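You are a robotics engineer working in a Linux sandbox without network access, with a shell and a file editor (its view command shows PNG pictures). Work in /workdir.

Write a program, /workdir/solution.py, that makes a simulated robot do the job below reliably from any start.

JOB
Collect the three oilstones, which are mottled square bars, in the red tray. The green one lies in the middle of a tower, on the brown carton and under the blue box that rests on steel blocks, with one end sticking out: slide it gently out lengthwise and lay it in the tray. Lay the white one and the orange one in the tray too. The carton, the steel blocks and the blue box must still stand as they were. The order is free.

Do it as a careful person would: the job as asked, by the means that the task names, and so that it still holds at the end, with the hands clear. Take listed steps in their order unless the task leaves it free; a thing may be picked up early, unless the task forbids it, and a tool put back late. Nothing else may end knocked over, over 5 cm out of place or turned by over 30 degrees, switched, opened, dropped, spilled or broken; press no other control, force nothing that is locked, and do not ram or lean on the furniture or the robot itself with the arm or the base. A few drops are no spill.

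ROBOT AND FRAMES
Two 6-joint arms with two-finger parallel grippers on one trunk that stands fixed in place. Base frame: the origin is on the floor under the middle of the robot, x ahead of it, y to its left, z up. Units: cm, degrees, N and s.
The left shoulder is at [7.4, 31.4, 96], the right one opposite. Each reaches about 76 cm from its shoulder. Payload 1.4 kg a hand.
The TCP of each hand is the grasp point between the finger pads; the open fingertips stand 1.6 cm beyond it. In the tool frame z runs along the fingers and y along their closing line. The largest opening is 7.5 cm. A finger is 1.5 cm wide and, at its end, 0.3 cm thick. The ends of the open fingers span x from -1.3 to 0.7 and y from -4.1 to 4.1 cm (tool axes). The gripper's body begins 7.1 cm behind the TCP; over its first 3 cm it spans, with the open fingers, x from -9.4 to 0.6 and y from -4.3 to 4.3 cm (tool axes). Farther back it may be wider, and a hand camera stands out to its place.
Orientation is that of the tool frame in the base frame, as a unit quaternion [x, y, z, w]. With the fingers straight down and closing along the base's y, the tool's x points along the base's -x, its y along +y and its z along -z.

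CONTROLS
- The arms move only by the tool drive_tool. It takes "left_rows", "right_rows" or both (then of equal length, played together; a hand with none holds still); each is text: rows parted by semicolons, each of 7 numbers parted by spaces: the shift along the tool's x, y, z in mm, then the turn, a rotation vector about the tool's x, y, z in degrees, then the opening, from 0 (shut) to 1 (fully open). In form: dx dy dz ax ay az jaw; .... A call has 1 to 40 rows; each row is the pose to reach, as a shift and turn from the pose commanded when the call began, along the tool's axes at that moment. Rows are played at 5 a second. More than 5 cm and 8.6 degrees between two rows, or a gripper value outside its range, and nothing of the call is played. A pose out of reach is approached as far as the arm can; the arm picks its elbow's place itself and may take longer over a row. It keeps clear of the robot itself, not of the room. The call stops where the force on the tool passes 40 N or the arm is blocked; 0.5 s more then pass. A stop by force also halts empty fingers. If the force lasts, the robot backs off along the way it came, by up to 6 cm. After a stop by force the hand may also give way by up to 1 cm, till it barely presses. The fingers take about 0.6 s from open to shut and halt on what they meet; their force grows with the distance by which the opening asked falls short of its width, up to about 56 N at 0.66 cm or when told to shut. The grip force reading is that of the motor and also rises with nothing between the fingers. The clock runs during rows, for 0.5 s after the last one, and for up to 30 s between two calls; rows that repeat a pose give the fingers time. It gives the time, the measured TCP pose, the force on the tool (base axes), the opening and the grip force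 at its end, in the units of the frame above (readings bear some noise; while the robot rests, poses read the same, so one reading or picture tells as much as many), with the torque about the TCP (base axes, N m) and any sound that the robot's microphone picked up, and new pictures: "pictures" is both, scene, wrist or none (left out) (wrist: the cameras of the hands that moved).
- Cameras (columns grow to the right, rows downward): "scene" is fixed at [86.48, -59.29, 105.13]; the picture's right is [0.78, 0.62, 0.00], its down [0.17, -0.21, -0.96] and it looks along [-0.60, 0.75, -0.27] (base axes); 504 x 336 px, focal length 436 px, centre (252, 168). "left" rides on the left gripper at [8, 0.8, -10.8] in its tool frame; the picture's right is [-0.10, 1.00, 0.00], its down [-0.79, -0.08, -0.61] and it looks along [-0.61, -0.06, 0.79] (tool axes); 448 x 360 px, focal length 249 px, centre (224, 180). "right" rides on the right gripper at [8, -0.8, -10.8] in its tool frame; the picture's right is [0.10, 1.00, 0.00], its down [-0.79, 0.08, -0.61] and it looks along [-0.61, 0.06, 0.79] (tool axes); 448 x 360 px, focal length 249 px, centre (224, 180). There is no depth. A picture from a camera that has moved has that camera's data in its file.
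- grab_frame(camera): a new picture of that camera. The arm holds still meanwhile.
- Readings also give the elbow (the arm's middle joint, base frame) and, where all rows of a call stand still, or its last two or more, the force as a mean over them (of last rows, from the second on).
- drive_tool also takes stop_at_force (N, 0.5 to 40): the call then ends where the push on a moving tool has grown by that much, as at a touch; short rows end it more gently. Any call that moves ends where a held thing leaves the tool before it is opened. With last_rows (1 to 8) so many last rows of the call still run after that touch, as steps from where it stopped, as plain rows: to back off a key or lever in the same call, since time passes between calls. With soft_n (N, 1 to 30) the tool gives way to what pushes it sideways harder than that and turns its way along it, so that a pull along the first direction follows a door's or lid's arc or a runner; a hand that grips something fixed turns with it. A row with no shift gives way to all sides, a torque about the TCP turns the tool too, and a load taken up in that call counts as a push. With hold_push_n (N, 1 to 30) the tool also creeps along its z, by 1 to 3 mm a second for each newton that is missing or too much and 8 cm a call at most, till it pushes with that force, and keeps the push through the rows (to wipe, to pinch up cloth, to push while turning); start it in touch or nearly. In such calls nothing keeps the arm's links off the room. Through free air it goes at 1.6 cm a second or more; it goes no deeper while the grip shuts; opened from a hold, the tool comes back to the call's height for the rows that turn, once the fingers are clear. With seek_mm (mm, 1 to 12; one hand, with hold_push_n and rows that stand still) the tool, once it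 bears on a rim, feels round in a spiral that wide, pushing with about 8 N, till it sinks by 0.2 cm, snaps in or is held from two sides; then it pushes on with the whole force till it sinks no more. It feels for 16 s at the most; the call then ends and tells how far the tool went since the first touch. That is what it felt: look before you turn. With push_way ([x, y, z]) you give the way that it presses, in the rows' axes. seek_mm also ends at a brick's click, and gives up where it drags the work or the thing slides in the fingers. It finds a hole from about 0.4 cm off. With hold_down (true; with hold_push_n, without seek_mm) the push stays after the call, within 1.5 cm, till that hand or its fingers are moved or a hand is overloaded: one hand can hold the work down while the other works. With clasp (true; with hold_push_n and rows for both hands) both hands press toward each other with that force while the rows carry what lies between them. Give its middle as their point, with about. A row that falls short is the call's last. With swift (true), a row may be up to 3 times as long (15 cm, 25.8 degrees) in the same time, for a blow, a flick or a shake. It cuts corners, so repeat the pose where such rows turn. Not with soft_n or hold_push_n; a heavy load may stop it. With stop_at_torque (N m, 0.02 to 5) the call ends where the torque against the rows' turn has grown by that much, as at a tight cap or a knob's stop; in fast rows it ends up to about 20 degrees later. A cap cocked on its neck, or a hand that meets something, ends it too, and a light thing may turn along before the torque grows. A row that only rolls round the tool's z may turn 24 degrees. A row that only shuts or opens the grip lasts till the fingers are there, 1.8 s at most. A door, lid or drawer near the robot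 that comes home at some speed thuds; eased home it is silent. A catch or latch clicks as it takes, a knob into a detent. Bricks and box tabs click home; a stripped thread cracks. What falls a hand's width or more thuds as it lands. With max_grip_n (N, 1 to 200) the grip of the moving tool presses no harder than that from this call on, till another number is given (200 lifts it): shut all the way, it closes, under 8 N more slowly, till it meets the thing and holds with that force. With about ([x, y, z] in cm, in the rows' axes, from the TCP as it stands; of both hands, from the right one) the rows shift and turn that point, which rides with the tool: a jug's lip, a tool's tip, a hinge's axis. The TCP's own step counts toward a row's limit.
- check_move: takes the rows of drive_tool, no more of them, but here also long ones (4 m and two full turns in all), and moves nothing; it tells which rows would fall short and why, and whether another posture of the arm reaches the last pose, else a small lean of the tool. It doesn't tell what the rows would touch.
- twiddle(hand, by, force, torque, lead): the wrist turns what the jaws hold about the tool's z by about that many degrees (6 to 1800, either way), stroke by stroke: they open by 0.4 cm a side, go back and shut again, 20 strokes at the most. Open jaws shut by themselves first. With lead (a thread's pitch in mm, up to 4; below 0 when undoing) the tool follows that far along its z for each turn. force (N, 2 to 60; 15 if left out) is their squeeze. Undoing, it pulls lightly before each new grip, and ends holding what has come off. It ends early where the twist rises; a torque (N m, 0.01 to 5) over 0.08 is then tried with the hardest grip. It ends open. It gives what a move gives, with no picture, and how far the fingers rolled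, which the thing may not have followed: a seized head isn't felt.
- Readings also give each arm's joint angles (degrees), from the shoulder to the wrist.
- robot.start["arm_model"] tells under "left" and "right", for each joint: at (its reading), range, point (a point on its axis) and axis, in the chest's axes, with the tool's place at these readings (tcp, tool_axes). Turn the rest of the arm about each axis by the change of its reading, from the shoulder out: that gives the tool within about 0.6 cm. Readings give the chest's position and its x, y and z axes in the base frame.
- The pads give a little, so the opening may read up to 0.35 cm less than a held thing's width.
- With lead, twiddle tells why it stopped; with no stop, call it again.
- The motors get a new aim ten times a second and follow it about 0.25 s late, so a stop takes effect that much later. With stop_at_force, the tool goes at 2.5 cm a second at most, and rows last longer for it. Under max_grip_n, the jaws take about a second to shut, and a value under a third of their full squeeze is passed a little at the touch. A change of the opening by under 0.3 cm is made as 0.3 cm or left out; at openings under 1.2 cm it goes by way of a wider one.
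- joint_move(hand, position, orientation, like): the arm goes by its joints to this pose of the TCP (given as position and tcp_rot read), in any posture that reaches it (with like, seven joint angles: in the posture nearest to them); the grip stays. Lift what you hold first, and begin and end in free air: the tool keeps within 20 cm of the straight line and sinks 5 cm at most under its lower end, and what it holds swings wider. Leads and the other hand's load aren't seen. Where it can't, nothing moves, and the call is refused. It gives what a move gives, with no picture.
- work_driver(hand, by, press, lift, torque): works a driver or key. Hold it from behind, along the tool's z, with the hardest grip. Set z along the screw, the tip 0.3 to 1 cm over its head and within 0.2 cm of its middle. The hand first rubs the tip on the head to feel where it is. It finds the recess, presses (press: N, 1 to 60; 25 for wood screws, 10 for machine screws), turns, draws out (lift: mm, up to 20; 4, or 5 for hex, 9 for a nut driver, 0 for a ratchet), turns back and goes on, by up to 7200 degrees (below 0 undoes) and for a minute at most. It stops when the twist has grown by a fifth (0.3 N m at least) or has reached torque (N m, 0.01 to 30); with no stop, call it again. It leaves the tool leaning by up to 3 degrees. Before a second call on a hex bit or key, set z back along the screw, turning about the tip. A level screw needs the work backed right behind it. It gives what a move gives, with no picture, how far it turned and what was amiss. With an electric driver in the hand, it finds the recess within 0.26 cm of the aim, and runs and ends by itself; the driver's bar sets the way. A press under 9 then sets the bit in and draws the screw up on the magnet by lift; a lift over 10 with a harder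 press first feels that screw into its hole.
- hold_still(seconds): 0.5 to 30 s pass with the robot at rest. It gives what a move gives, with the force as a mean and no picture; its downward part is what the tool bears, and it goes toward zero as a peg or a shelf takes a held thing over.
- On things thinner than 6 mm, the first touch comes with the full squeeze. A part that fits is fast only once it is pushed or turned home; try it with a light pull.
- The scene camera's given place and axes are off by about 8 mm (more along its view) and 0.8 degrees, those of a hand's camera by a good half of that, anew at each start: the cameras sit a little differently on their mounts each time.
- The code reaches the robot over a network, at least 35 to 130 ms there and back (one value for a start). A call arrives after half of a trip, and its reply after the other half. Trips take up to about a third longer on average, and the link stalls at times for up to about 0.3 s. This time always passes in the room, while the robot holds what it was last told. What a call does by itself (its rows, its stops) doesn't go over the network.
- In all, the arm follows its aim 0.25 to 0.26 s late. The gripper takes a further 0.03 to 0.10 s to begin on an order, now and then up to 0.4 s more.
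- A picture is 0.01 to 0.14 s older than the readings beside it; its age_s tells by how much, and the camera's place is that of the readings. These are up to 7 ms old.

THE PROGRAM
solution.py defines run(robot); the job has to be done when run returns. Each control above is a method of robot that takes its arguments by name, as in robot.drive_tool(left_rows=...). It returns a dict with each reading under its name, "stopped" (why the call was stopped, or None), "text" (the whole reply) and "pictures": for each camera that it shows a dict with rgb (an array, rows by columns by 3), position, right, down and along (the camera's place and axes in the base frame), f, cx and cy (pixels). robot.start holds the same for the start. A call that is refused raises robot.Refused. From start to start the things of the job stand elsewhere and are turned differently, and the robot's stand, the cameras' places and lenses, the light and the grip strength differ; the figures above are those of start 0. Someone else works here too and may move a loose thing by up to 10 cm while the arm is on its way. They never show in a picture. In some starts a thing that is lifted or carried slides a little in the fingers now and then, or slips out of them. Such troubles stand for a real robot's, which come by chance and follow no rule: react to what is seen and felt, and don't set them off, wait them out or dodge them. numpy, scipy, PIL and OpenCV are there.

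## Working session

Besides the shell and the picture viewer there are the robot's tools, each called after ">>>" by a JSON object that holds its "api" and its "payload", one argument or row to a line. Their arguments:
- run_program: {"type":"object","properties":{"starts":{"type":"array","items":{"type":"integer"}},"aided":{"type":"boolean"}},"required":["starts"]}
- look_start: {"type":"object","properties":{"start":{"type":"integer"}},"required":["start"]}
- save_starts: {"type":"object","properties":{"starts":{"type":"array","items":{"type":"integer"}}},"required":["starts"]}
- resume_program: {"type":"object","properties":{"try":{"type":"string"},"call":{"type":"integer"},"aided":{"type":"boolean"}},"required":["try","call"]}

Start 0 reads:
time_s: 0.0
left_position: [21.95, 50.89, 97.05]
left_tcp_rot: [-0.002, 1.0, 0.004, -0.001]
left_ft_force: [0.6, 1.3, 0.9]
left_wrist_torque: [0.03, 0.02, 0.02]
left_grip_width: 7.5
left_grasp_force: 0.0
left_joint angles: [-45.6, 4.1, 0.0, 102.6, 73.1, 90.4, -45.3]
left_elbow: [8.7, 32.79, 122.31]
right_position: [26.86, -5.28, 96.87]
right_tcp_rot: [0.0, 1.0, 0.002, 0.003]
right_ft_force: [0.1, 0.3, -0.3]
right_wrist_torque: [0.0, 0.0, -0.01]
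right_grip_width: 7.5
right_grasp_force: 0.1
right_joint angles: [44.4, 17.5, 0.0, 86.8, 75.3, 90.1, 44.4]
right_elbow: [13.09, -23.01, 121.19]
chest position: [-0.0, 0.01, 95.99]
chest axes: [[1.0, -0.0002, 0.0], [0.0002, 1.0, 0.0], [0.0, 0.0, 1.0]]
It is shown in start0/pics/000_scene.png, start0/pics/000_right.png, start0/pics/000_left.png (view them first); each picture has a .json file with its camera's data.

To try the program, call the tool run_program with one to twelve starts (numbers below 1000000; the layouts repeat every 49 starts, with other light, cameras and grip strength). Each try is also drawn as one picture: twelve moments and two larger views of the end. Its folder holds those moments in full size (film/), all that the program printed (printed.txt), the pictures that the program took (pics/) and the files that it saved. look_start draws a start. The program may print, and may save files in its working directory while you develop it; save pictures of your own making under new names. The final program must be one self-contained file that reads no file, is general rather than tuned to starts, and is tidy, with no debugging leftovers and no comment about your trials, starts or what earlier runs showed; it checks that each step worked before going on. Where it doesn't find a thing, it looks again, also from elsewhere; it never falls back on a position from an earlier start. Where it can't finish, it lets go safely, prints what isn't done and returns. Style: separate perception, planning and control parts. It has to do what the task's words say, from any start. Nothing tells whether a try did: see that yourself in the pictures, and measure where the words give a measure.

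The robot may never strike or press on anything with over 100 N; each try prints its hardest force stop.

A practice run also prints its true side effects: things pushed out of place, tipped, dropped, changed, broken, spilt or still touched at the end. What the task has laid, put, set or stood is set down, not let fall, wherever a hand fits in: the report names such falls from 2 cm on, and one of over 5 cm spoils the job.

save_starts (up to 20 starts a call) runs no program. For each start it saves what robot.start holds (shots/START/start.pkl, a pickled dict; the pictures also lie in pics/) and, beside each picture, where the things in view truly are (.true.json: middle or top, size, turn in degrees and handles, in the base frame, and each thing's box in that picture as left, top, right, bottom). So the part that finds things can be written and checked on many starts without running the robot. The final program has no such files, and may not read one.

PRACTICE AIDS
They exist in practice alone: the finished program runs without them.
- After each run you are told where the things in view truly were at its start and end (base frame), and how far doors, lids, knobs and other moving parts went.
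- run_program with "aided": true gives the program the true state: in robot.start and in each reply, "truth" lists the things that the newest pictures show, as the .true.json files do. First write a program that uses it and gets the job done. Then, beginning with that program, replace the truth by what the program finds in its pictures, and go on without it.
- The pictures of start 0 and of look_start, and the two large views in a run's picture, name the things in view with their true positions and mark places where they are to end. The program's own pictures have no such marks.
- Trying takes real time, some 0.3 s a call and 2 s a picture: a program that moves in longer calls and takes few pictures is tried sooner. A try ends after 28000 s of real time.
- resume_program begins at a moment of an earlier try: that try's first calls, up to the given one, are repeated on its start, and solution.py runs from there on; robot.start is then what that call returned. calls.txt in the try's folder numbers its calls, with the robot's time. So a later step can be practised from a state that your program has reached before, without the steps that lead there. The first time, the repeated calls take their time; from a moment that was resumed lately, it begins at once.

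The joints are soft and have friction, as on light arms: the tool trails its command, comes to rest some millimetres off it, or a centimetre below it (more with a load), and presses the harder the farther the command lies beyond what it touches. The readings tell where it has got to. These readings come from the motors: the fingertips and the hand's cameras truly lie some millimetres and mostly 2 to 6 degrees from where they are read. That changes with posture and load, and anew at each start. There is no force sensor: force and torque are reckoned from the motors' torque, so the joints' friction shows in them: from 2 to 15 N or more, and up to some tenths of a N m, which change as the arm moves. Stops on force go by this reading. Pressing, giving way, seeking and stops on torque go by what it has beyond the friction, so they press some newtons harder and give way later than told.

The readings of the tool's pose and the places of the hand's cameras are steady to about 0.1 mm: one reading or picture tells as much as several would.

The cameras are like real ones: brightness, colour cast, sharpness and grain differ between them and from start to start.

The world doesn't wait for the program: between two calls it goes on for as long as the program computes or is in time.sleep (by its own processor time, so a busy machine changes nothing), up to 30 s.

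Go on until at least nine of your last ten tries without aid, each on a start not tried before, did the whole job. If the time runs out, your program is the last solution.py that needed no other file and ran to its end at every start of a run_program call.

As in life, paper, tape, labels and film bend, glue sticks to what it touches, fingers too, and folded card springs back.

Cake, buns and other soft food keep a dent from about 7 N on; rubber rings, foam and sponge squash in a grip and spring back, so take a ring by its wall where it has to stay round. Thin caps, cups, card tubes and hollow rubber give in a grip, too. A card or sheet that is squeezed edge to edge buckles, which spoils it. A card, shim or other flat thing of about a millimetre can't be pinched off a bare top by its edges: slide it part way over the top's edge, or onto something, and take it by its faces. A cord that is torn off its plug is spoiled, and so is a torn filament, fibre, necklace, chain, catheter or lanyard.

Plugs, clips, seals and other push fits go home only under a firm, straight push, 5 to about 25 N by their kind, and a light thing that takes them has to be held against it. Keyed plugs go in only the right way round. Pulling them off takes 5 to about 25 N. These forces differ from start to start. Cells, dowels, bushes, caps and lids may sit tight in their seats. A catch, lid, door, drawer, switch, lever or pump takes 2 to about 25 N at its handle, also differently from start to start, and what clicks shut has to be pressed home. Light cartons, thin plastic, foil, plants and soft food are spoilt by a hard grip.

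```bash
cd /workdir; ls -laR . | head -50; cat start0/pics/*.json; nproc; python3 --version
```

```text
.:
total 16
drwxr-xr-x  4 agent agent 4096 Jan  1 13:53 .
drwxr-xr-x 22 root  root  4096 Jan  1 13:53 ..
drwxr-xr-x  2 agent agent 4096 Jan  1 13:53 pics
drwxr-xr-x  3 agent agent 4096 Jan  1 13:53 start0

./pics:
total 8
drwxr-xr-x 2 agent agent 4096 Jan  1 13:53 .
drwxr-xr-x 4 agent agent 4096 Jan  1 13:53 ..

./start0:
total 12
drwxr-xr-x 3 agent agent 4096 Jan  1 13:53 .
drwxr-xr-x 4 agent agent 4096 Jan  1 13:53 ..
drwxr-xr-x 2 agent agent 4096 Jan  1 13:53 pics

./start0/pics:
total 712
drwxr-xr-x 2 agent agent   4096 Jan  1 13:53 .
drwxr-xr-x 3 agent agent   4096 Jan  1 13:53 ..
-rw-r--r-- 1 agent agent    195 Jan  1  1970 000_left.json
-rw-r--r-- 1 agent agent 195822 Jan  1  1970 000_left.png
-rw-r--r-- 1 agent agent    192 Jan  1  1970 000_right.json
-rw-r--r-- 1 agent agent 254835 Jan  1  1970 000_right.png
-rw-r--r-- 1 agent agent    195 Jan  1  1970 000_scene.json
-rw-r--r-- 1 agent agent 251834 Jan  1  1970 000_scene.png
{"position": [13.92, 51.55, 107.86], "right": [0.0936, 0.9956, 0.0074], "down": [0.7892, -0.0787, 0.6091], "along": [0.607, -0.0511, -0.793], "f": 249.4, "cx": 224.0, "cy": 180.0, "age_s": 0.095}{"position": [18.72, -6.0, 107.6], "right": [-0.0962, 0.9954, 0.0028], "down": [0.784, 0.074, 0.6163], "along": [0.6133, 0.0615, -0.7875], "f": 249.4, "cx": 224.0, "cy": 180.0, "age_s": 0.085}{"position": [86.48, -59.29, 105.13], "right": [0.7833, 0.6216, 0.0], "down": [0.1706, -0.215, -0.9616], "along": [-0.5978, 0.7532, -0.2745], "f": 435.8, "cx": 252.0, "cy": 168.0, "age_s": 0.078}2
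Python 3.13.15
```

View /workdir/start0/pics/000_scene.png

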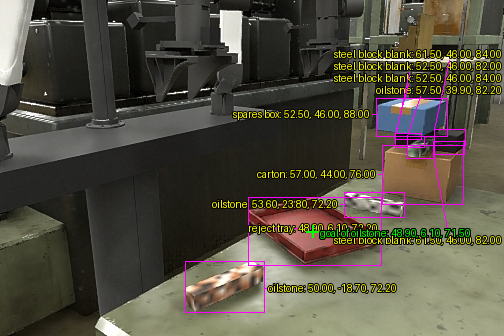

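View /workdir/start0/pics/000_right.png

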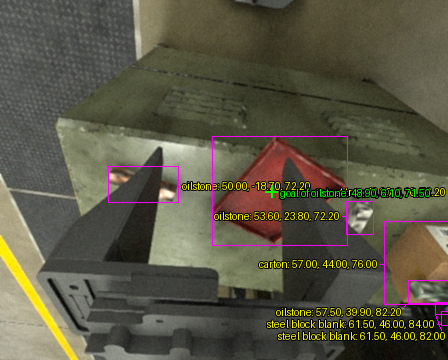

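View /workdir/start0/pics/000_left.png

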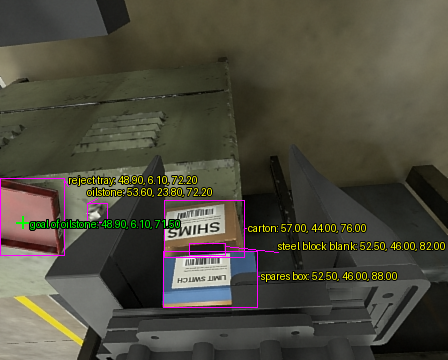

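>>> {"api": "save_starts", "payload": {
  "starts": [0,1,2,3,4,5,6,7,8,9,10,11,12,13,14,15,16,17,18,19]
}}

```text
shots/0: start.pkl, pics/000_scene.true.json, pics/000_right.true.json, pics/000_left.true.json
shots/1: start.pkl, pics/000_scene.true.json, pics/000_right.true.json, pics/000_left.true.json
shots/2: start.pkl, pics/000_scene.true.json, pics/000_right.true.json, pics/000_left.true.json
shots/3: start.pkl, pics/000_scene.true.json, pics/000_right.true.json, pics/000_left.true.json
shots/4: start.pkl, pics/000_scene.true.json, pics/000_right.true.json, pics/000_left.true.json
shots/5: start.pkl, pics/000_scene.true.json, pics/000_right.true.json, pics/000_left.true.json
shots/6: start.pkl, pics/000_scene.true.json, pics/000_right.true.json, pics/000_left.true.json
shots/7: start.pkl, pics/000_scene.true.json, pics/000_right.true.json, pics/000_left.true.json
shots/8: start.pkl, pics/000_scene.true.json, pics/000_right.true.json, pics/000_left.true.json
shots/9: start.pkl, pics/000_scene.true.json, pics/000_right.true.json, pics/000_left.true.json
shots/10: start.pkl, pics/000_scene.true.json, pics/000_right.true.json, pics/000_left.true.json
shots/11: start.pkl, pics/000_scene.true.json, pics/000_right.true.json, pics/000_left.true.json
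shots/12: start.pkl, pics/000_scene.true.json, pics/000_right.true.json, pics/000_left.true.json
shots/13: start.pkl, pics/000_scene.true.json, pics/000_right.true.json, pics/000_left.true.json
shots/14: start.pkl, pics/000_scene.true.json, pics/000_right.true.json, pics/000_left.true.json
shots/15: start.pkl, pics/000_scene.true.json, pics/000_right.true.json, pics/000_left.true.json
shots/16: start.pkl, pics/000_scene.true.json, pics/000_right.true.json, pics/000_left.true.json
shots/17: start.pkl, pics/000_scene.true.json, pics/000_right.true.json, pics/000_left.true.json
shots/18: start.pkl, pics/000_scene.true.json, pics/000_right.true.json, pics/000_left.true.json
shots/19: start.pkl, pics/000_scene.true.json, pics/000_right.true.json, pics/000_left.true.json
```

```bash
cd /workdir; ls -R shots/0; cat shots/0/pics/000_scene.true.json; python3 -c "
import pickle
s=pickle.load(open('shots/0/start.pkl','rb'))
for k,v in s.items():
    if k=='pictures':
        for c,p in v.items():
            print(c,{a:(b if a!='rgb' else b.shape) for a,b in p.items()})
    else: print(k,repr(v))
"
```

```text
shots/0:
pics
start.pkl

shots/0/pics:
000_left.json
000_left.png
000_left.true.json
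000_right.json
000_right.png
000_right.true.json
000_scene.json
000_scene.png
000_scene.true.json
{"time_s": 0.0, "things": [{"name": "oilstone", "centre": [57.5, 39.9, 82.2], "size": [12.0, 2.5, 2.5], "yaw": -90.0, "tilt": 0, "foot_top_z": [81.0, 83.5], "box": [407, 136, 434, 158]}, {"name": "reject tray", "top": [48.9, 6.1, 71.5], "size": [18.4, 14.4], "yaw": 156.0}, {"name": "oilstone", "centre": [53.6, 23.8, 72.2], "size": [12.0, 2.5, 2.5], "yaw": 7.0, "tilt": 0, "foot_top_z": [71.0, 73.5], "box": [344, 192, 404, 217]}, {"name": "oilstone", "centre": [50.0, -18.7, 72.2], "size": [12.0, 2.5, 2.5], "yaw": -103.0, "tilt": 0, "foot_top_z": [71.0, 73.5], "box": [185, 261, 264, 312]}, {"name": "spares box", "centre": [52.5, 46.0, 88.0], "size": [16.0, 11.0, 6.0], "yaw": -90.0, "tilt": 0, "foot_top_z": [85.0, 91.0], "box": [376, 98, 447, 136]}, {"name": "steel block blank", "centre": [52.5, 46.0, 84.0], "size": [6.0, 5.0, 2.0], "yaw": -90.0, "tilt": 0, "foot_top_z": [83.0, 85.0], "box": [395, 133, 421, 139]}, {"name": "steel block blank", "centre": [52.5, 46.0, 82.0], "size": [6.0, 5.0, 2.0], "yaw": -90.0, "tilt": 0, "foot_top_z": [81.0, 83.0], "box": [395, 136, 424, 147]}, {"name": "reject tray", "centre": [48.9, 6.1, 72.2], "size": [20.0, 16.0, 2.4], "yaw": 156.0, "tilt": 0, "foot_top_z": [71.0, 73.4], "box": [248, 197, 381, 265]}, {"name": "carton", "centre": [57.0, 44.0, 76.0], "size": [16.0, 14.0, 10.0], "yaw": -85.0, "tilt": 0, "foot_top_z": [71.0, 81.0], "box": [382, 145, 463, 204]}, {"name": "steel block blank", "centre": [61.5, 46.0, 84.0], "size": [6.0, 5.0, 2.0], "yaw": -90.0, "tilt": 0, "foot_top_z": [83.0, 85.0], "box": [434, 129, 465, 145]}, {"name": "steel block blank", "centre": [61.5, 46.0, 82.0], "size": [6.0, 5.0, 2.0], "yaw": -90.0, "tilt": 0, "foot_top_z":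 [81.0, 83.0], "box": [433, 141, 464, 154]}]}stopped None
text 'time_s: 0.0\nleft_position: [21.95, 50.89, 97.05]\nleft_tcp_rot: [-0.002, 1.0, 0.004, -0.001]\nleft_ft_force: [0.6, 1.3, 0.9]\nleft_wrist_torque: [0.03, 0.02, 0.02]\nleft_grip_width: 7.5\nleft_grasp_force: 0.0\nleft_joint angles: [-45.6, 4.1, 0.0, 102.6, 73.1, 90.4, -45.3]\nleft_elbow: [8.7, 32.79, 122.31]\nright_position: [26.86, -5.28, 96.87]\nright_tcp_rot: [0.0, 1.0, 0.002, 0.003]\nright_ft_force: [0.1, 0.3, -0.3]\nright_wrist_torque: [0.0, 0.0, -0.01]\nright_grip_width: 7.5\nright_grasp_force: 0.1\nright_joint angles: [44.4, 17.5, 0.0, 86.8, 75.3, 90.1, 44.4]\nright_elbow: [13.09, -23.01, 121.19]\nchest position: [-0.0, 0.01, 95.99]\nchest axes: [[1.0, -0.0002, 0.0], [0.0002, 1.0, 0.0], [0.0, 0.0, 1.0]]'
time_s 0.0
left_position [21.95, 50.89, 97.05]
left_tcp_rot [-0.002, 1.0, 0.004, -0.001]
left_ft_force [0.6, 1.3, 0.9]
left_wrist_torque [0.03, 0.02, 0.02]
left_grip_width 7.5
left_grasp_force 0.0
left_joint angles [-45.6, 4.1, 0.0, 102.6, 73.1, 90.4, -45.3]
left_elbow [8.7, 32.79, 122.31]
right_position [26.86, -5.28, 96.87]
right_tcp_rot [0.0, 1.0, 0.002, 0.003]
right_ft_force [0.1, 0.3, -0.3]
right_wrist_torque [0.0, 0.0, -0.01]
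right_grip_width 7.5
right_grasp_force 0.1
right_joint angles [44.4, 17.5, 0.0, 86.8, 75.3, 90.1, 44.4]
right_elbow [13.09, -23.01, 121.19]
chest position [-0.0, 0.01, 95.99]
chest axes [[1.0, -0.0002, 0.0], [0.0002, 1.0, 0.0], [0.0, 0.0, 1.0]]
scene {'position': array([ 86.48, -59.29, 105.13]), 'right': array([0.7833, 0.6216, 0.    ]), 'down': array([ 0.1706, -0.215 , -0.9616]), 'along': array([-0.5978,  0.7532, -0.2745]), 'f': 435.8, 'cx': 252.0, 'cy': 168.0, 'age_s': 0.078, 'rgb': (336, 504, 3)}
right {'position': array([ 18.72,  -6.  , 107.6 ]), 'right': array([-0.0962,  0.9954,  0.0028]), 'down': array([0.784 , 0.074 , 0.6163]), 'along': array([ 0.6133,  0.0615, -0.7875]), 'f': 249.4, 'cx': 224.0, 'cy': 180.0, 'age_s': 0.085, 'rgb': (360, 448, 3)}
left {'position': array([ 13.92,  51.55, 107.86]), 'right': array([0.0936, 0.9956, 0.0074]), 'down': array([ 0.7892, -0.0787,  0.6091]), 'along': array([ 0.607 , -0.0511, -0.793 ]), 'f': 249.4, 'cx': 224.0, 'cy': 180.0, 'age_s': 0.095, 'rgb': (360, 448, 3)}
arm_model {'left': {'at': [-45.58, 4.07, 0.0, 102.57, 73.12, 90.42, -45.29], 'range': [[-148.0, 173.0], [-88.0, 118.0], [0.0, 0.0], [2.0, 175.0], [-88.0, 88.0], [2.0, 178.0], [-118.0, 118.0]], 'point': [[6.0, 30.0, -4.09], [7.4, 31.43, 0.0], [7.4, 31.43, 0.0], [8.71, 32.77, 26.33], [26.35, 50.76, 25.06], [29.13, 53.6, 17.68], [26.36, 50.81, 14.13]], 'axis': [[0.0, 0.0, -1.0], [-0.7142, 0.7, 0.0], [0.0, 0.0, 0.0], [-0.7142, 0.7, 0.0], [-0.7142, 0.7, 0.0], [0.7, 0.7142, 0.0041], [0.0024, -0.0081, 1.0]], 'slides': [False, False, False, False, False, False, False], 'tcp': [21.93, 50.89, 1.04], 'tool_axes': [[-1.0, -0.005, 0.0023], [-0.005, 1.0, 0.0081], [-0.0024, 0.0081, -1.0]]}, 'right': {'at': [44.43, 17.53, 0.0, 86.82, 75.27, 90.09, 44.44], 'range': [[-148.0, 173.0], [-88.0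, 118.0], [0.0, 0.0], [2.0, 175.0], [-88.0, 88.0], [2.0, 178.0], [-118.0, 118.0]], 'point': [[6.0, -30.0, -4.09], [7.43, -28.6, 0.0], [7.43, -28.6, 0.0], [13.1, -23.03, 25.17], [31.11, -5.37, 24.91], [33.97, -2.58, 17.54], [31.17, -5.33, 13.99]], 'axis': [[0.0, 0.0, 1.0], [-0.7001, 0.7141, 0.0], [0.0, 0.0, 0.0], [-0.7001, 0.7141, 0.0], [-0.7001, 0.7141, 0.0], [-0.7141, -0.7001, -0.0067], [0.0059, 0.0035, -1.0]], 'slides': [False, False, False, False, False, False, False], 'tcp': [26.85, -5.28, 0.86], 'tool_axes': [[-1.0, 0.0001, -0.0059], [0.0, 1.0, 0.0035], [0.0059, 0.0035, -1.0]]}}
```

>>> {"api": "save_starts", "payload": {
  "starts": [20,21,22,23,24,25,26,27,28,29,30,31,32,33,34,35,36,37,38,39]
}}

```text
shots/20: start.pkl, pics/000_scene.true.json, pics/000_right.true.json, pics/000_left.true.json
shots/21: start.pkl, pics/000_scene.true.json, pics/000_right.true.json, pics/000_left.true.json
shots/22: start.pkl, pics/000_scene.true.json, pics/000_right.true.json, pics/000_left.true.json
shots/23: start.pkl, pics/000_scene.true.json, pics/000_right.true.json, pics/000_left.true.json
shots/24: start.pkl, pics/000_scene.true.json, pics/000_right.true.json, pics/000_left.true.json
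shots/25: start.pkl, pics/000_scene.true.json, pics/000_right.true.json, pics/000_left.true.json
shots/26: start.pkl, pics/000_scene.true.json, pics/000_right.true.json, pics/000_left.true.json
shots/27: start.pkl, pics/000_scene.true.json, pics/000_right.true.json, pics/000_left.true.json
shots/28: start.pkl, pics/000_scene.true.json, pics/000_right.true.json, pics/000_left.true.json
shots/29: start.pkl, pics/000_scene.true.json, pics/000_right.true.json, pics/000_left.true.json
shots/30: start.pkl, pics/000_scene.true.json, pics/000_right.true.json, pics/000_left.true.json
shots/31: start.pkl, pics/000_scene.true.json, pics/000_right.true.json, pics/000_left.true.json
shots/32: start.pkl, pics/000_scene.true.json, pics/000_right.true.json, pics/000_left.true.json
shots/33: start.pkl, pics/000_scene.true.json, pics/000_right.true.json, pics/000_left.true.json
shots/34: start.pkl, pics/000_scene.true.json, pics/000_right.true.json, pics/000_left.true.json
shots/35: start.pkl, pics/000_scene.true.json, pics/000_right.true.json, pics/000_left.true.json
shots/36: start.pkl, pics/000_scene.true.json, pics/000_right.true.json, pics/000_left.true.json
shots/37: start.pkl, pics/000_scene.true.json, pics/000_right.true.json, pics/000_left.true.json
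shots/38: start.pkl, pics/000_scene.true.json, pics/000_right.true.json, pics/000_left.true.json
shots/39: start.pkl, pics/000_scene.true.json, pics/000_right.true.json, pics/000_left.true.json
```

```bash
cd /workdir; mkdir -p dev; cat > dev/summ.py <<'E'
import pickle,json,glob,os,sys
import numpy as np
for n in sorted(int(x) for x in os.listdir('shots')):
    s=pickle.load(open(f'shots/{n}/start.pkl','rb'))
    T={}
    for c in ['scene','left','right']:
        for t in json.load(open(f'shots/{n}/pics/000_{c}.true.json'))['things']:
            if 'centre' in t: T[(t['name'],tuple(t['centre']))]=t
    print('==',n,'L',s['left_position'],'R',s['right_position'],'chest',s['chest position'],'cam',s['pictures']['scene']['position'],s['pictures']['scene']['f'],s['pictures']['left']['f'])
    for k in sorted(T): t=T[k]; print('   ',t['name'],t['centre'],t['size'],t['yaw'])
E
python3 dev/summ.py | head -230
```

```text
== 0 L [21.95, 50.89, 97.05] R [26.86, -5.28, 96.87] chest [-0.0, 0.01, 95.99] cam [ 86.48 -59.29 105.13] 435.8 249.4
    carton [57.0, 44.0, 76.0] [16.0, 14.0, 10.0] -85.0
    oilstone [50.0, -18.7, 72.2] [12.0, 2.5, 2.5] -103.0
    oilstone [53.6, 23.8, 72.2] [12.0, 2.5, 2.5] 7.0
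    oilstone [57.5, 39.9, 82.2] [12.0, 2.5, 2.5] -90.0
    reject tray [48.9, 6.1, 72.2] [20.0, 16.0, 2.4] 156.0
    spares box [52.5, 46.0, 88.0] [16.0, 11.0, 6.0] -90.0
    steel block blank [52.5, 46.0, 82.0] [6.0, 5.0, 2.0] -90.0
    steel block blank [52.5, 46.0, 84.0] [6.0, 5.0, 2.0] -90.0
    steel block blank [61.5, 46.0, 82.0] [6.0, 5.0, 2.0] -90.0
    steel block blank [61.5, 46.0, 84.0] [6.0, 5.0, 2.0] -90.0
== 1 L [27.83, 43.87, 98.94] R [29.07, -16.29, 101.01] chest [-0.02, -0.0, 95.99] cam [ 95.25 -71.28 108.79] 432.8 249.4
    carton [55.4, 25.0, 76.0] [16.0, 14.0, 10.0] -85.0
    oilstone [38.9, -38.7, 72.2] [12.0, 2.5, 2.5] -74.0
    oilstone [40.2, 9.9, 72.2] [12.0, 2.5, 2.5] -60.0
    oilstone [55.9, 20.9, 82.2] [12.0, 2.5, 2.5] -90.0
    reject tray [56.7, -13.3, 72.2] [20.0, 16.0, 2.4] -129.0
    spares box [50.9, 27.0, 88.0] [16.0, 11.0, 6.0] -90.0
    steel block blank [50.9, 27.0, 82.0] [6.0, 5.0, 2.0] -90.0
    steel block blank [50.9, 27.0, 84.0] [6.0, 5.0, 2.0] -90.0
    steel block blank [59.9, 27.0, 82.0] [6.0, 5.0, 2.0] -90.0
    steel block blank [59.9, 27.0, 84.0] [6.0, 5.0, 2.0] -90.0
== 2 L [32.33, 53.04, 93.68] R [31.42, -11.02, 93.54] chest [-0.01, 0.0, 96.01] cam [  52.35 -109.67  107.44] 461.6 249.4
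    carton [48.6, 30.0, 76.0] [16.0, 14.0, 10.0] -85.0
    oilstone [46.8, 10.7, 72.2] [12.0, 2.5, 2.5] 132.0
    oilstone [49.1, 25.9, 82.2] [12.0, 2.5, 2.5] -90.0
    oilstone [49.6, -24.5, 72.2] [12.0, 2.5, 2.5] 170.0
    reject tray [46.9, -9.0, 72.2] [20.0, 16.0, 2.4] -19.0
    spares box [44.1, 32.0, 88.0] [16.0, 11.0, 6.0] -90.0
    steel block blank [44.1, 32.0, 82.0] [6.0, 5.0, 2.0] -90.0
    steel block blank [44.1, 32.0, 84.0] [6.0, 5.0, 2.0] -90.0
    steel block blank [53.1, 32.0, 82.0] [6.0, 5.0, 2.0] -90.0
    steel block blank [53.1, 32.0, 84.0] [6.0, 5.0, 2.0] -90.0
== 3 L [32.34, 53.06, 93.79] R [36.44, -15.22, 93.56] chest [-0.0, -0.01, 96.0] cam [100.11 -52.68 106.92] 435.8 249.4
    carton [47.0, 29.0, 76.0] [16.0, 14.0, 10.0] -85.0
    oilstone [44.1, 9.2, 72.2] [12.0, 2.5, 2.5] 157.0
    oilstone [47.5, 24.9, 82.2] [12.0, 2.5, 2.5] -90.0
    oilstone [51.6, -23.6, 72.2] [12.0, 2.5, 2.5] -37.0
    reject tray [44.2, -7.0, 72.2] [20.0, 16.0, 2.4] -162.0
    spares box [42.5, 31.0, 88.0] [16.0, 11.0, 6.0] -90.0
    steel block blank [42.5, 31.0, 82.0] [6.0, 5.0, 2.0] -90.0
    steel block blank [42.5, 31.0, 84.0] [6.0, 5.0, 2.0] -90.0
    steel block blank [51.5, 31.0, 82.0] [6.0, 5.0, 2.0] -90.0
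    steel block blank [51.5, 31.0, 84.0] [6.0, 5.0, 2.0] -90.0
== 4 L [26.72, 46.02, 99.95] R [28.86, -16.61, 100.93] chest [0.01, 0.0, 96.0] cam [127.94 -93.35 108.41] 461.6 249.4
    carton [57.0, 29.3, 76.0] [16.0, 14.0, 10.0] -85.0
    oilstone [48.2, 13.1, 72.2] [12.0, 2.5, 2.5] 99.0
    oilstone [55.9, -36.7, 72.2] [12.0, 2.5, 2.5] 42.0
    oilstone [57.5, 25.2, 82.2] [12.0, 2.5, 2.5] -90.0
    reject tray [56.1, -6.2, 72.2] [20.0, 16.0, 2.4] -91.0
    spares box [52.5, 31.3, 88.0] [16.0, 11.0, 6.0] -90.0
    steel block blank [52.5, 31.3, 82.0] [6.0, 5.0, 2.0] -90.0
    steel block blank [52.5, 31.3, 84.0] [6.0, 5.0, 2.0] -90.0
    steel block blank [61.5, 31.3, 82.0] [6.0, 5.0, 2.0] -90.0
    steel block blank [61.5, 31.3, 84.0] [6.0, 5.0, 2.0] -90.0
== 5 L [32.71, 52.14, 93.61] R [31.02, -12.01, 99.77] chest [0.0, -0.0, 96.01] cam [115.43 -36.11 123.23] 429.4 249.4
    carton [52.0, 26.8, 76.0] [16.0, 14.0, 10.0] -85.0
    oilstone [46.6, -27.9, 72.2] [12.0, 2.5, 2.5] -120.0
    oilstone [52.5, 22.7, 82.2] [12.0, 2.5, 2.5] -90.0
    oilstone [55.8, 11.2, 72.2] [12.0, 2.5, 2.5] -177.0
    reject tray [57.4, -7.0, 72.2] [20.0, 16.0, 2.4] 30.0
    spares box [47.5, 28.8, 88.0] [16.0, 11.0, 6.0] -90.0
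    steel block blank [47.5, 28.8, 82.0] [6.0, 5.0, 2.0] -90.0
    steel block blank [56.5, 28.8, 82.0] [6.0, 5.0, 2.0] -90.0
    steel block blank [56.5, 28.8, 84.0] [6.0, 5.0, 2.0] -90.0
== 6 L [22.21, 50.02, 100.85] R [27.2, -2.95, 93.53] chest [0.01, -0.0, 96.02] cam [  26.64 -102.94  106.92] 461.6 249.4
    carton [57.0, 38.8, 76.0] [16.0, 14.0, 10.0] -85.0
    oilstone [48.6, 24.2, 72.2] [12.0, 2.5, 2.5] 166.0
    oilstone [57.5, 34.7, 82.2] [12.0, 2.5, 2.5] -90.0
    oilstone [58.3, -12.3, 72.2] [12.0, 2.5, 2.5] -7.0
    reject tray [51.9, -0.3, 72.2] [20.0, 16.0, 2.4] -4.0
    spares box [52.5, 40.8, 88.0] [16.0, 11.0, 6.0] -90.0
    steel block blank [52.5, 40.8, 82.0] [6.0, 5.0, 2.0] -90.0
    steel block blank [52.5, 40.8, 84.0] [6.0, 5.0, 2.0] -90.0
    steel block blank [61.5, 40.8, 82.0] [6.0, 5.0, 2.0] -90.0
    steel block blank [61.5, 40.8, 84.0] [6.0, 5.0, 2.0] -90.0
== 7 L [25.33, 47.55, 98.02] R [25.71, -8.87, 101.2] chest [-0.0, 0.01, 96.01] cam [119.19 -47.86 105.39] 440.5 249.4
    oilstone [47.0, 19.7, 72.2] [12.0, 2.5, 2.5] -72.0
    oilstone [60.7, -25.1, 72.2] [12.0, 2.5, 2.5] -145.0
    oilstone [62.8, 25.9, 82.2] [12.0, 2.5, 2.5] -90.0
    spares box [57.8, 32.0, 88.0] [16.0, 11.0, 6.0] -90.0
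    steel block blank [57.8, 32.0, 82.0] [6.0, 5.0, 2.0] -90.0
    steel block blank [57.8, 32.0, 84.0] [6.0, 5.0, 2.0] -90.0
== 8 L [27.96, 44.4, 99.88] R [35.86, -24.34, 93.51] chest [0.01, 0.01, 95.98] cam [ 116.13 -102.37  114.75] 461.6 249.4
    oilstone [46.9, -0.5, 72.2] [12.0, 2.5, 2.5] -39.0
    oilstone [66.6, -31.8, 72.2] [12.0, 2.5, 2.5] 139.0
    oilstone [67.6, 20.9, 82.2] [12.0, 2.5, 2.5] -90.0
    reject tray [66.5, -13.4, 72.2] [20.0, 16.0, 2.4] -81.0
    spares box [62.6, 27.0, 88.0] [16.0, 11.0, 6.0] -90.0
    steel block blank [62.6, 27.0, 82.0] [6.0, 5.0, 2.0] -90.0
    steel block blank [62.6, 27.0, 84.0] [6.0, 5.0, 2.0] -90.0
== 9 L [27.21, 45.18, 97.78] R [29.85, -14.77, 97.38] chest [0.01, -0.02, 95.99] cam [ 94.54 -75.18 120.  ] 405.6 249.4
    carton [61.2, 25.0, 76.0] [16.0, 14.0, 10.0] -85.0
    oilstone [49.3, 13.1, 72.2] [12.0, 2.5, 2.5] -86.0
    oilstone [50.1, -34.8, 72.2] [12.0, 2.5, 2.5] -122.0
    oilstone [61.7, 20.9, 82.2] [12.0, 2.5, 2.5] -90.0
    spares box [56.7, 27.0, 88.0] [16.0, 11.0, 6.0] -90.0
    steel block blank [56.7, 27.0, 82.0] [6.0, 5.0, 2.0] -90.0
    steel block blank [65.7, 27.0, 82.0] [6.0, 5.0, 2.0] -90.0
    steel block blank [65.7, 27.0, 84.0] [6.0, 5.0, 2.0] -90.0
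== 10 L [36.65, 25.84, 96.13] R [26.39, -6.29, 99.16] chest [0.0, 0.01, 96.0] cam [ 12.38 -94.58 126.07] 461.6 249.4
    carton [63.6, 35.0, 76.0] [16.0, 14.0, 10.0] -85.0
    oilstone [48.1, 13.7, 72.2] [12.0, 2.5, 2.5] -137.0
    oilstone [56.6, -15.6, 72.2] [12.0, 2.5, 2.5] 90.0
    oilstone [64.1, 30.9, 82.2] [12.0, 2.5, 2.5] -90.0
    spares box [59.1, 37.0, 88.0] [16.0, 11.0, 6.0] -90.0
    steel block blank [59.1, 37.0, 82.0] [6.0, 5.0, 2.0] -90.0
    steel block blank [68.1, 37.0, 82.0] [6.0, 5.0, 2.0] -90.0
    steel block blank [68.1, 37.0, 84.0] [6.0, 5.0, 2.0] -90.0
== 11 L [32.06, 23.0, 100.02] R [26.96, -3.53, 93.59] chest [0.0, -0.01, 96.0] cam [ 37.69 -80.41 112.49] 399.7 249.4
    carton [41.9, 35.0, 76.0] [16.0, 14.0, 10.0] -85.0
    oilstone [37.2, 21.4, 72.2] [12.0, 2.5, 2.5] -178.0
    oilstone [41.4, -28.4, 72.2] [12.0, 2.5, 2.5] -138.0
    oilstone [42.4, 30.9, 82.2] [12.0, 2.5, 2.5] -90.0
    reject tray [46.7, 5.9, 72.2] [20.0, 16.0, 2.4] 53.0
    spares box [37.4, 37.0, 88.0] [16.0, 11.0, 6.0] -90.0
    steel block blank [37.4, 37.0, 82.0] [6.0, 5.0, 2.0] -90.0
    steel block blank [37.4, 37.0, 84.0] [6.0, 5.0, 2.0] -90.0
    steel block blank [46.4, 37.0, 82.0] [6.0, 5.0, 2.0] -90.0
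    steel block blank [46.4, 37.0, 84.0] [6.0, 5.0, 2.0] -90.0
== 12 L [29.52, 41.3, 97.37] R [31.36, -23.79, 99.52] chest [0.01, -0.0, 96.0] cam [ 93.07 -70.93 121.9 ] 386.9 249.4
    carton [57.0, 16.9, 76.0] [16.0, 14.0, 10.0] -85.0
    oilstone [53.3, -39.1, 72.2] [12.0, 2.5, 2.5] 147.0
    oilstone [54.0, -3.2, 72.2] [12.0, 2.5, 2.5] -21.0
    oilstone [57.5, 12.8, 82.2] [12.0, 2.5, 2.5] -90.0
    reject tray [49.7, -21.1, 72.2] [20.0, 16.0, 2.4] -72.0
    spares box [52.5, 18.9, 88.0] [16.0, 11.0, 6.0] -90.0
    steel block blank [52.5, 18.9, 82.0] [6.0, 5.0, 2.0] -90.0
    steel block blank [61.5, 18.9, 82.0] [6.0, 5.0, 2.0] -90.0
    steel block blank [61.5, 18.9, 84.0] [6.0, 5.0, 2.0] -90.0
== 13 L [32.37, 53.26, 93.73] R [36.37, -15.27, 93.53] chest [0.0, 0.02, 95.98] cam [ 69.3  -80.23 114.64] 384.1 249.4
    carton [66.6, 35.0, 76.0] [16.0, 14.0, 10.0] -85.0
    oilstone [43.4, 13.5, 72.2] [12.0, 2.5, 2.5] 116.0
    oilstone [64.3, -32.0, 72.2] [12.0, 2.5, 2.5] 170.0
    oilstone [67.1, 30.9, 82.2] [12.0, 2.5, 2.5] -90.0
    reject tray [69.4, -7.4, 72.2] [20.0, 16.0, 2.4] -107.0
    spares box [62.1, 37.0, 88.0] [16.0, 11.0, 6.0] -90.0
    steel block blank [62.1, 37.0, 82.0] [6.0, 5.0, 2.0] -90.0
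    steel block blank [62.1, 37.0, 84.0] [6.0, 5.0, 2.0] -90.0
    steel block blank [71.1, 37.0, 82.0] [6.0, 5.0, 2.0] -90.0
    steel block blank [71.1, 37.0, 84.0] [6.0, 5.0, 2.0] -90.0
== 14 L [25.89, 46.72, 97.12] R [36.17, -15.74, 93.53] chest [0.01, 0.01, 96.0] cam [ 83.24 -73.94 110.06] 396.8 249.4
    oilstone [56.2, 12.0, 72.2] [12.0, 2.5, 2.5] -101.0
    oilstone [64.4, 25.9, 82.2] [12.0, 2.5, 2.5] -90.0
    oilstone [66.4, -25.4, 72.2] [12.0, 2.5, 2.5] -102.0
    reject tray [49.2, -7.6, 72.2] [20.0, 16.0, 2.4] -4.0
    spares box [59.4, 32.0, 88.0] [16.0, 11.0, 6.0] -90.0
    steel block blank [59.4, 32.0, 82.0] [6.0, 5.0, 2.0] -90.0
    steel block blank [59.4, 32.0, 84.0] [6.0, 5.0, 2.0] -90.0
== 15 L [27.07, 45.14, 96.85] R [31.03, -12.26, 96.61] chest [-0.01, -0.01, 96.0] cam [ 96.27 -63.66 112.35] 402.5 249.4
    carton [55.1, 25.0, 76.0] [16.0, 14.0, 10.0] -85.0
    oilstone [41.7, 1.8, 72.2] [12.0, 2.5, 2.5] 0.0
    oilstone [55.6, 20.9, 82.2] [12.0, 2.5, 2.5] -90.0
    oilstone [56.6, -28.8, 72.2] [12.0, 2.5, 2.5] -141.0
    reject tray [59.6, -6.4, 72.2] [20.0, 16.0, 2.4] 74.0
    spares box [50.6, 27.0, 88.0] [16.0, 11.0, 6.0] -90.0
    steel block blank [50.6, 27.0, 82.0] [6.0, 5.0, 2.0] -90.0
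    steel block blank [59.6, 27.0, 82.0] [6.0, 5.0, 2.0] -90.0
    steel block blank [59.6, 27.0, 84.0] [6.0, 5.0, 2.0] -90.0
== 16 L [24.5, 48.6, 100.06] R [26.43, -6.32, 99.93] chest [-0.01, -0.0, 96.01] cam [ 80.08 -63.74 116.77] 409.6 249.4
    carton [57.0, 36.5, 76.0] [16.0, 14.0, 10.0] -85.0
    oilstone [45.8, -24.7, 72.2] [12.0, 2.5, 2.5] -2.0
    oilstone [46.2, 16.9, 72.2] [12.0, 2.5, 2.5] -31.0
    oilstone [57.5, 32.4, 82.2] [12.0, 2.5, 2.5] -90.0
    reject tray [46.5, -3.0, 72.2] [20.0, 16.0, 2.4] 96.0
    spares box [52.5, 38.5, 88.0] [16.0, 11.0, 6.0] -90.0
    steel block blank [52.5, 38.5, 82.0] [6.0, 5.0, 2.0] -90.0
    steel block blank [52.5, 38.5, 84.0] [6.0, 5.0, 2.0] -90.0
    steel block blank [61.5, 38.5, 82.0] [6.0, 5.0, 2.0] -90.0
    steel block blank [61.5, 38.5, 84.0] [6.0, 5.0, 2.0] -90.0
== 17 L [33.04, 52.39, 93.6] R [29.02, -16.26, 99.34] chest [0.02, 0.01, 96.0] cam [ 42.13 -76.99 124.84] 393.0 249.4
    carton [59.7, 30.0, 76.0] [16.0, 14.0, 10.0] -85.0
    oilstone [44.5, -24.4, 72.2] [12.0, 2.5, 2.5] -88.0
    oilstone [45.2, 13.0, 72.2] [12.0, 2.5, 2.5] 143.0
    oilstone [60.2, 25.9, 82.2] [12.0, 2.5, 2.5] -90.0
    spares box [55.2, 32.0, 88.0] [16.0, 11.0, 6.0] -90.0
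    steel block blank [55.2, 32.0, 82.0] [6.0, 5.0, 2.0] -90.0
    steel block blank [64.2, 32.0, 82.0] [6.0, 5.0, 2.0] -90.0
    steel block blank [64.2, 32.0, 84.0] [6.0, 5.0, 2.0] -90.0
== 18 L [23.31, 49.38, 102.15] R [31.79, -9.85, 93.55] chest [-0.02, -0.0, 96.03] cam [118.89 -44.81 103.88] 461.6 249.4
    carton [52.0, 38.9, 76.0] [16.0, 14.0, 10.0] -85.0
    oilstone [48.8, 20.2, 72.2] [12.0, 2.5, 2.5] 177.0
    oilstone [52.5, 34.8, 82.2] [12.0, 2.5, 2.5] -90.0
    oilstone [53.0, -25.4, 72.2] [12.0, 2.5, 2.5] -116.0
    reject tray [57.4, 5.6, 72.2] [20.0, 16.0, 2.4] 157.0
    spares box [47.5, 40.9, 88.0] [16.0, 11.0, 6.0] -90.0
    steel block blank [47.5, 40.9, 82.0] [6.0, 5.0, 2.0] -90.0
    steel block blank [47.5, 40.9, 84.0] [6.0, 5.0, 2.0] -90.0
    steel block blank [56.5, 40.9, 82.0] [6.0, 5.0, 2.0] -90.0
    steel block blank [56.5, 40.9, 84.0] [6.0, 5.0, 2.0] -90.0
== 19 L [32.65, 52.89, 93.71] R [25.77, -9.23, 101.15] chest [-0.01, -0.01, 95.99] cam [ 55.89 -76.24 106.05] 414.1 249.4
    carton [57.6, 30.0, 76.0] [16.0, 14.0, 10.0] -85.0
    oilstone [40.0, -0.8, 72.2] [12.0, 2.5, 2.5] 176.0
    oilstone [49.7, -24.6, 72.2] [12.0, 2.5, 2.5] -52.0
    oilstone [58.1, 25.9, 82.2] [12.0, 2.5, 2.5] -90.0
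    spares box [53.1, 32.0, 88.0] [16.0, 11.0, 6.0] -90.0
    steel block blank [53.1, 32.0, 82.0] [6.0, 5.0, 2.0] -90.0
    steel block blank [53.1, 32.0, 84.0] [6.0, 5.0, 2.0] -90.0
    steel block blank [62.1, 32.0, 82.0] [6.0, 5.0, 2.0] -90.0
    steel block blank [62.1, 32.0, 84.0] [6.0, 5.0, 2.0] -90.0
== 20 L [24.22, 48.48, 99.86] R [31.4, -11.14, 93.48] chest [-0.01, -0.02, 95.98] cam [ 44.8  -71.71 102.38] 461.6 249.4
    carton [53.6, 30.0, 76.0] [16.0, 14.0, 10.0] -85.0
    oilstone [35.0, 14.9, 72.2] [12.0, 2.5, 2.5] 87.0
    oilstone [54.1, 25.9, 82.2] [12.0, 2.5, 2.5] -90.0
    oilstone [57.2, -15.2, 72.2] [12.0, 2.5, 2.5] -6.0
    reject tray [55.5, -2.1, 72.2] [20.0, 16.0, 2.4] -177.0
    spares box [49.1, 32.0, 88.0] [16.0, 11.0, 6.0] -90.0
    steel block blank [49.1, 32.0, 82.0] [6.0, 5.0, 2.0] -90.0
    steel block blank [49.1, 32.0, 84.0] [6.0, 5.0, 2.0] -90.0
    steel block blank [58.1, 32.0, 82.0] [6.0, 5.0, 2.0] -90.0
    steel block blank [58.1, 32.0, 84.0] [6.0, 5.0, 2.0] -90.0
== 21 L [21.97, 50.7, 99.77] R [27.19, -2.66, 95.96] chest [-0.01, -0.0, 96.0] cam [100.43 -93.53 110.78] 461.6 249.4
    carton [52.0, 40.8, 76.0] [16.0, 14.0, 10.0] -85.0
    oilstone [40.3, -17.0, 72.2] [12.0, 2.5, 2.5] 25.0
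    oilstone [52.2, 27.3, 72.2] [12.0, 2.5, 2.5] 169.0
    oilstone [52.5, 36.7, 82.2] [12.0, 2.5, 2.5] -90.0
    reject tray [54.2, 0.8, 72.2] [20.0, 16.0, 2.4] 69.0
    spares box [47.5, 42.8, 88.0] [16.0, 11.0, 6.0] -90.0
    steel block blank [47.5, 42.8, 82.0] [6.0, 5.0, 2.0] -90.0
    steel block blank [47.5, 42.8, 84.0] [6.0, 5.0, 2.0] -90.0
    steel block blank [56.5, 42.8, 82.0] [6.0, 5.0, 2.0] -90.0
    steel block blank [56.5, 42.8, 84.0] [6.0, 5.0, 2.0] -90.0
== 22 L [26.6, 46.04, 98.01] R [35.09, -17.32, 93.51] chest [-0.0, 0.0, 95.99] cam [105.67 -76.74 105.03] 461.6 249.4
    oilstone [55.4, 11.5, 72.2] [12.0, 2.5, 2.5] 136.0
    oilstone [57.7, -36.2, 72.2] [12.0, 2.5, 2.5] 114.0
    oilstone [71.8, 20.9, 82.2] [12.0, 2.5, 2.5] -90.0
    spares box [66.8, 27.0, 88.0] [16.0, 11.0, 6.0] -90.0
== 23 L [28.59, 42.67, 97.08] R [32.22, -22.82, 93.49] chest [0.0, -0.0, 96.01] cam [107.19 -53.1  124.54] 417.8 249.4
    carton [57.0, 21.0, 76.0] [16.0, 14.0, 10.0] -85.0
    oilstone [54.0, 2.1, 72.2] [12.0, 2.5, 2.5] 110.0Traceback (most recent call last):
  File "/workdir/dev/summ.py", line 9, in <module>
    print('==',n,'L',s['left_position'],'R',s['right_position'],'chest',s['chest position'],'cam',s['pictures']['scene']['position'],s['pictures']['scene']['f'],s['pictures']['left']['f'])
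    ~~~~~^^^^^^^^^^^^^^^^^^^^^^^^^^^^^^^^^^^^^^^^^^^^^^^^^^^^^^^^^^^^^^^^^^^^^^^^^^^^^^^^^^^^^^^^^^^^^^^^^^^^^^^^^^^^^^^^^^^^^^^^^^^^^^^^^^^^^^^^^^^^^^^^^^^^^^^^^^^^^^^^^^^^^^^^^^^^^^^^^^^
BrokenPipeError: [Errno 32] Broken pipe
```

>>> {"api": "save_starts", "payload": {
  "starts": [40,41,42,43,44,45,46,47,48,49,50,51,52,53,54,55,56,57,58,59]
}}

```text
shots/40: start.pkl, pics/000_scene.true.json, pics/000_right.true.json, pics/000_left.true.json
shots/41: start.pkl, pics/000_scene.true.json, pics/000_right.true.json, pics/000_left.true.json
shots/42: start.pkl, pics/000_scene.true.json, pics/000_right.true.json, pics/000_left.true.json
shots/43: start.pkl, pics/000_scene.true.json, pics/000_right.true.json, pics/000_left.true.json
shots/44: start.pkl, pics/000_scene.true.json, pics/000_right.true.json, pics/000_left.true.json
shots/45: start.pkl, pics/000_scene.true.json, pics/000_right.true.json, pics/000_left.true.json
shots/46: start.pkl, pics/000_scene.true.json, pics/000_right.true.json, pics/000_left.true.json
shots/47: start.pkl, pics/000_scene.true.json, pics/000_right.true.json, pics/000_left.true.json
shots/48: start.pkl, pics/000_scene.true.json, pics/000_right.true.json, pics/000_left.true.json
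shots/49: start.pkl, pics/000_scene.true.json, pics/000_right.true.json, pics/000_left.true.json
shots/50: start.pkl, pics/000_scene.true.json, pics/000_right.true.json, pics/000_left.true.json
shots/51: start.pkl, pics/000_scene.true.json, pics/000_right.true.json, pics/000_left.true.json
shots/52: start.pkl, pics/000_scene.true.json, pics/000_right.true.json, pics/000_left.true.json
shots/53: start.pkl, pics/000_scene.true.json, pics/000_right.true.json, pics/000_left.true.json
shots/54: start.pkl, pics/000_scene.true.json, pics/000_right.true.json, pics/000_left.true.json
shots/55: start.pkl, pics/000_scene.true.json, pics/000_right.true.json, pics/000_left.true.json
shots/56: start.pkl, pics/000_scene.true.json, pics/000_right.true.json, pics/000_left.true.json
shots/57: start.pkl, pics/000_scene.true.json, pics/000_right.true.json, pics/000_left.true.json
shots/58: start.pkl, pics/000_scene.true.json, pics/000_right.true.json, pics/000_left.true.json
shots/59: start.pkl, pics/000_scene.true.json, pics/000_right.true.json, pics/000_left.true.json
```

```bash
cd /workdir; cat > dev/mont.py <<'E'
import sys,pickle,numpy as np,cv2
def mont(ims,cols,fn,scale=1.0):
    h=max(i.shape[0] for i in ims); w=max(i.shape[1] for i in ims)
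    rows=(len(ims)+cols-1)//cols
    M=np.zeros((rows*h,cols*w,3),np.uint8)
    for k,i in enumerate(ims):
        r,c=divmod(k,cols); M[r*h:r*h+i.shape[0],c*w:c*w+i.shape[1]]=i
    if scale!=1: M=cv2.resize(M,None,fx=scale,fy=scale,interpolation=cv2.INTER_CUBIC if scale>1 else cv2.INTER_AREA)
    cv2.imwrite(fn,M[...,::-1])
if __name__=='__main__':
    cam=sys.argv[1]; a,b=int(sys.argv[2]),int(sys.argv[3])
    ims=[]
    for n in range(a,b):
        s=pickle.load(open(f'shots/{n}/start.pkl','rb'))
        im=s['pictures'][cam]['rgb'].copy()
        cv2.putText(im,str(n),(5,20),0,0.7,(255,255,0),2)
        ims.append(im)
    mont(ims,4,sys.argv[4])
E
python3 dev/mont.py scene 0 16 dev/m1.png; python3 dev/mont.py scene 16 32 dev/m2.png; python3 dev/mont.py left 0 12 dev/m3.png
```

```text
(no output)
```

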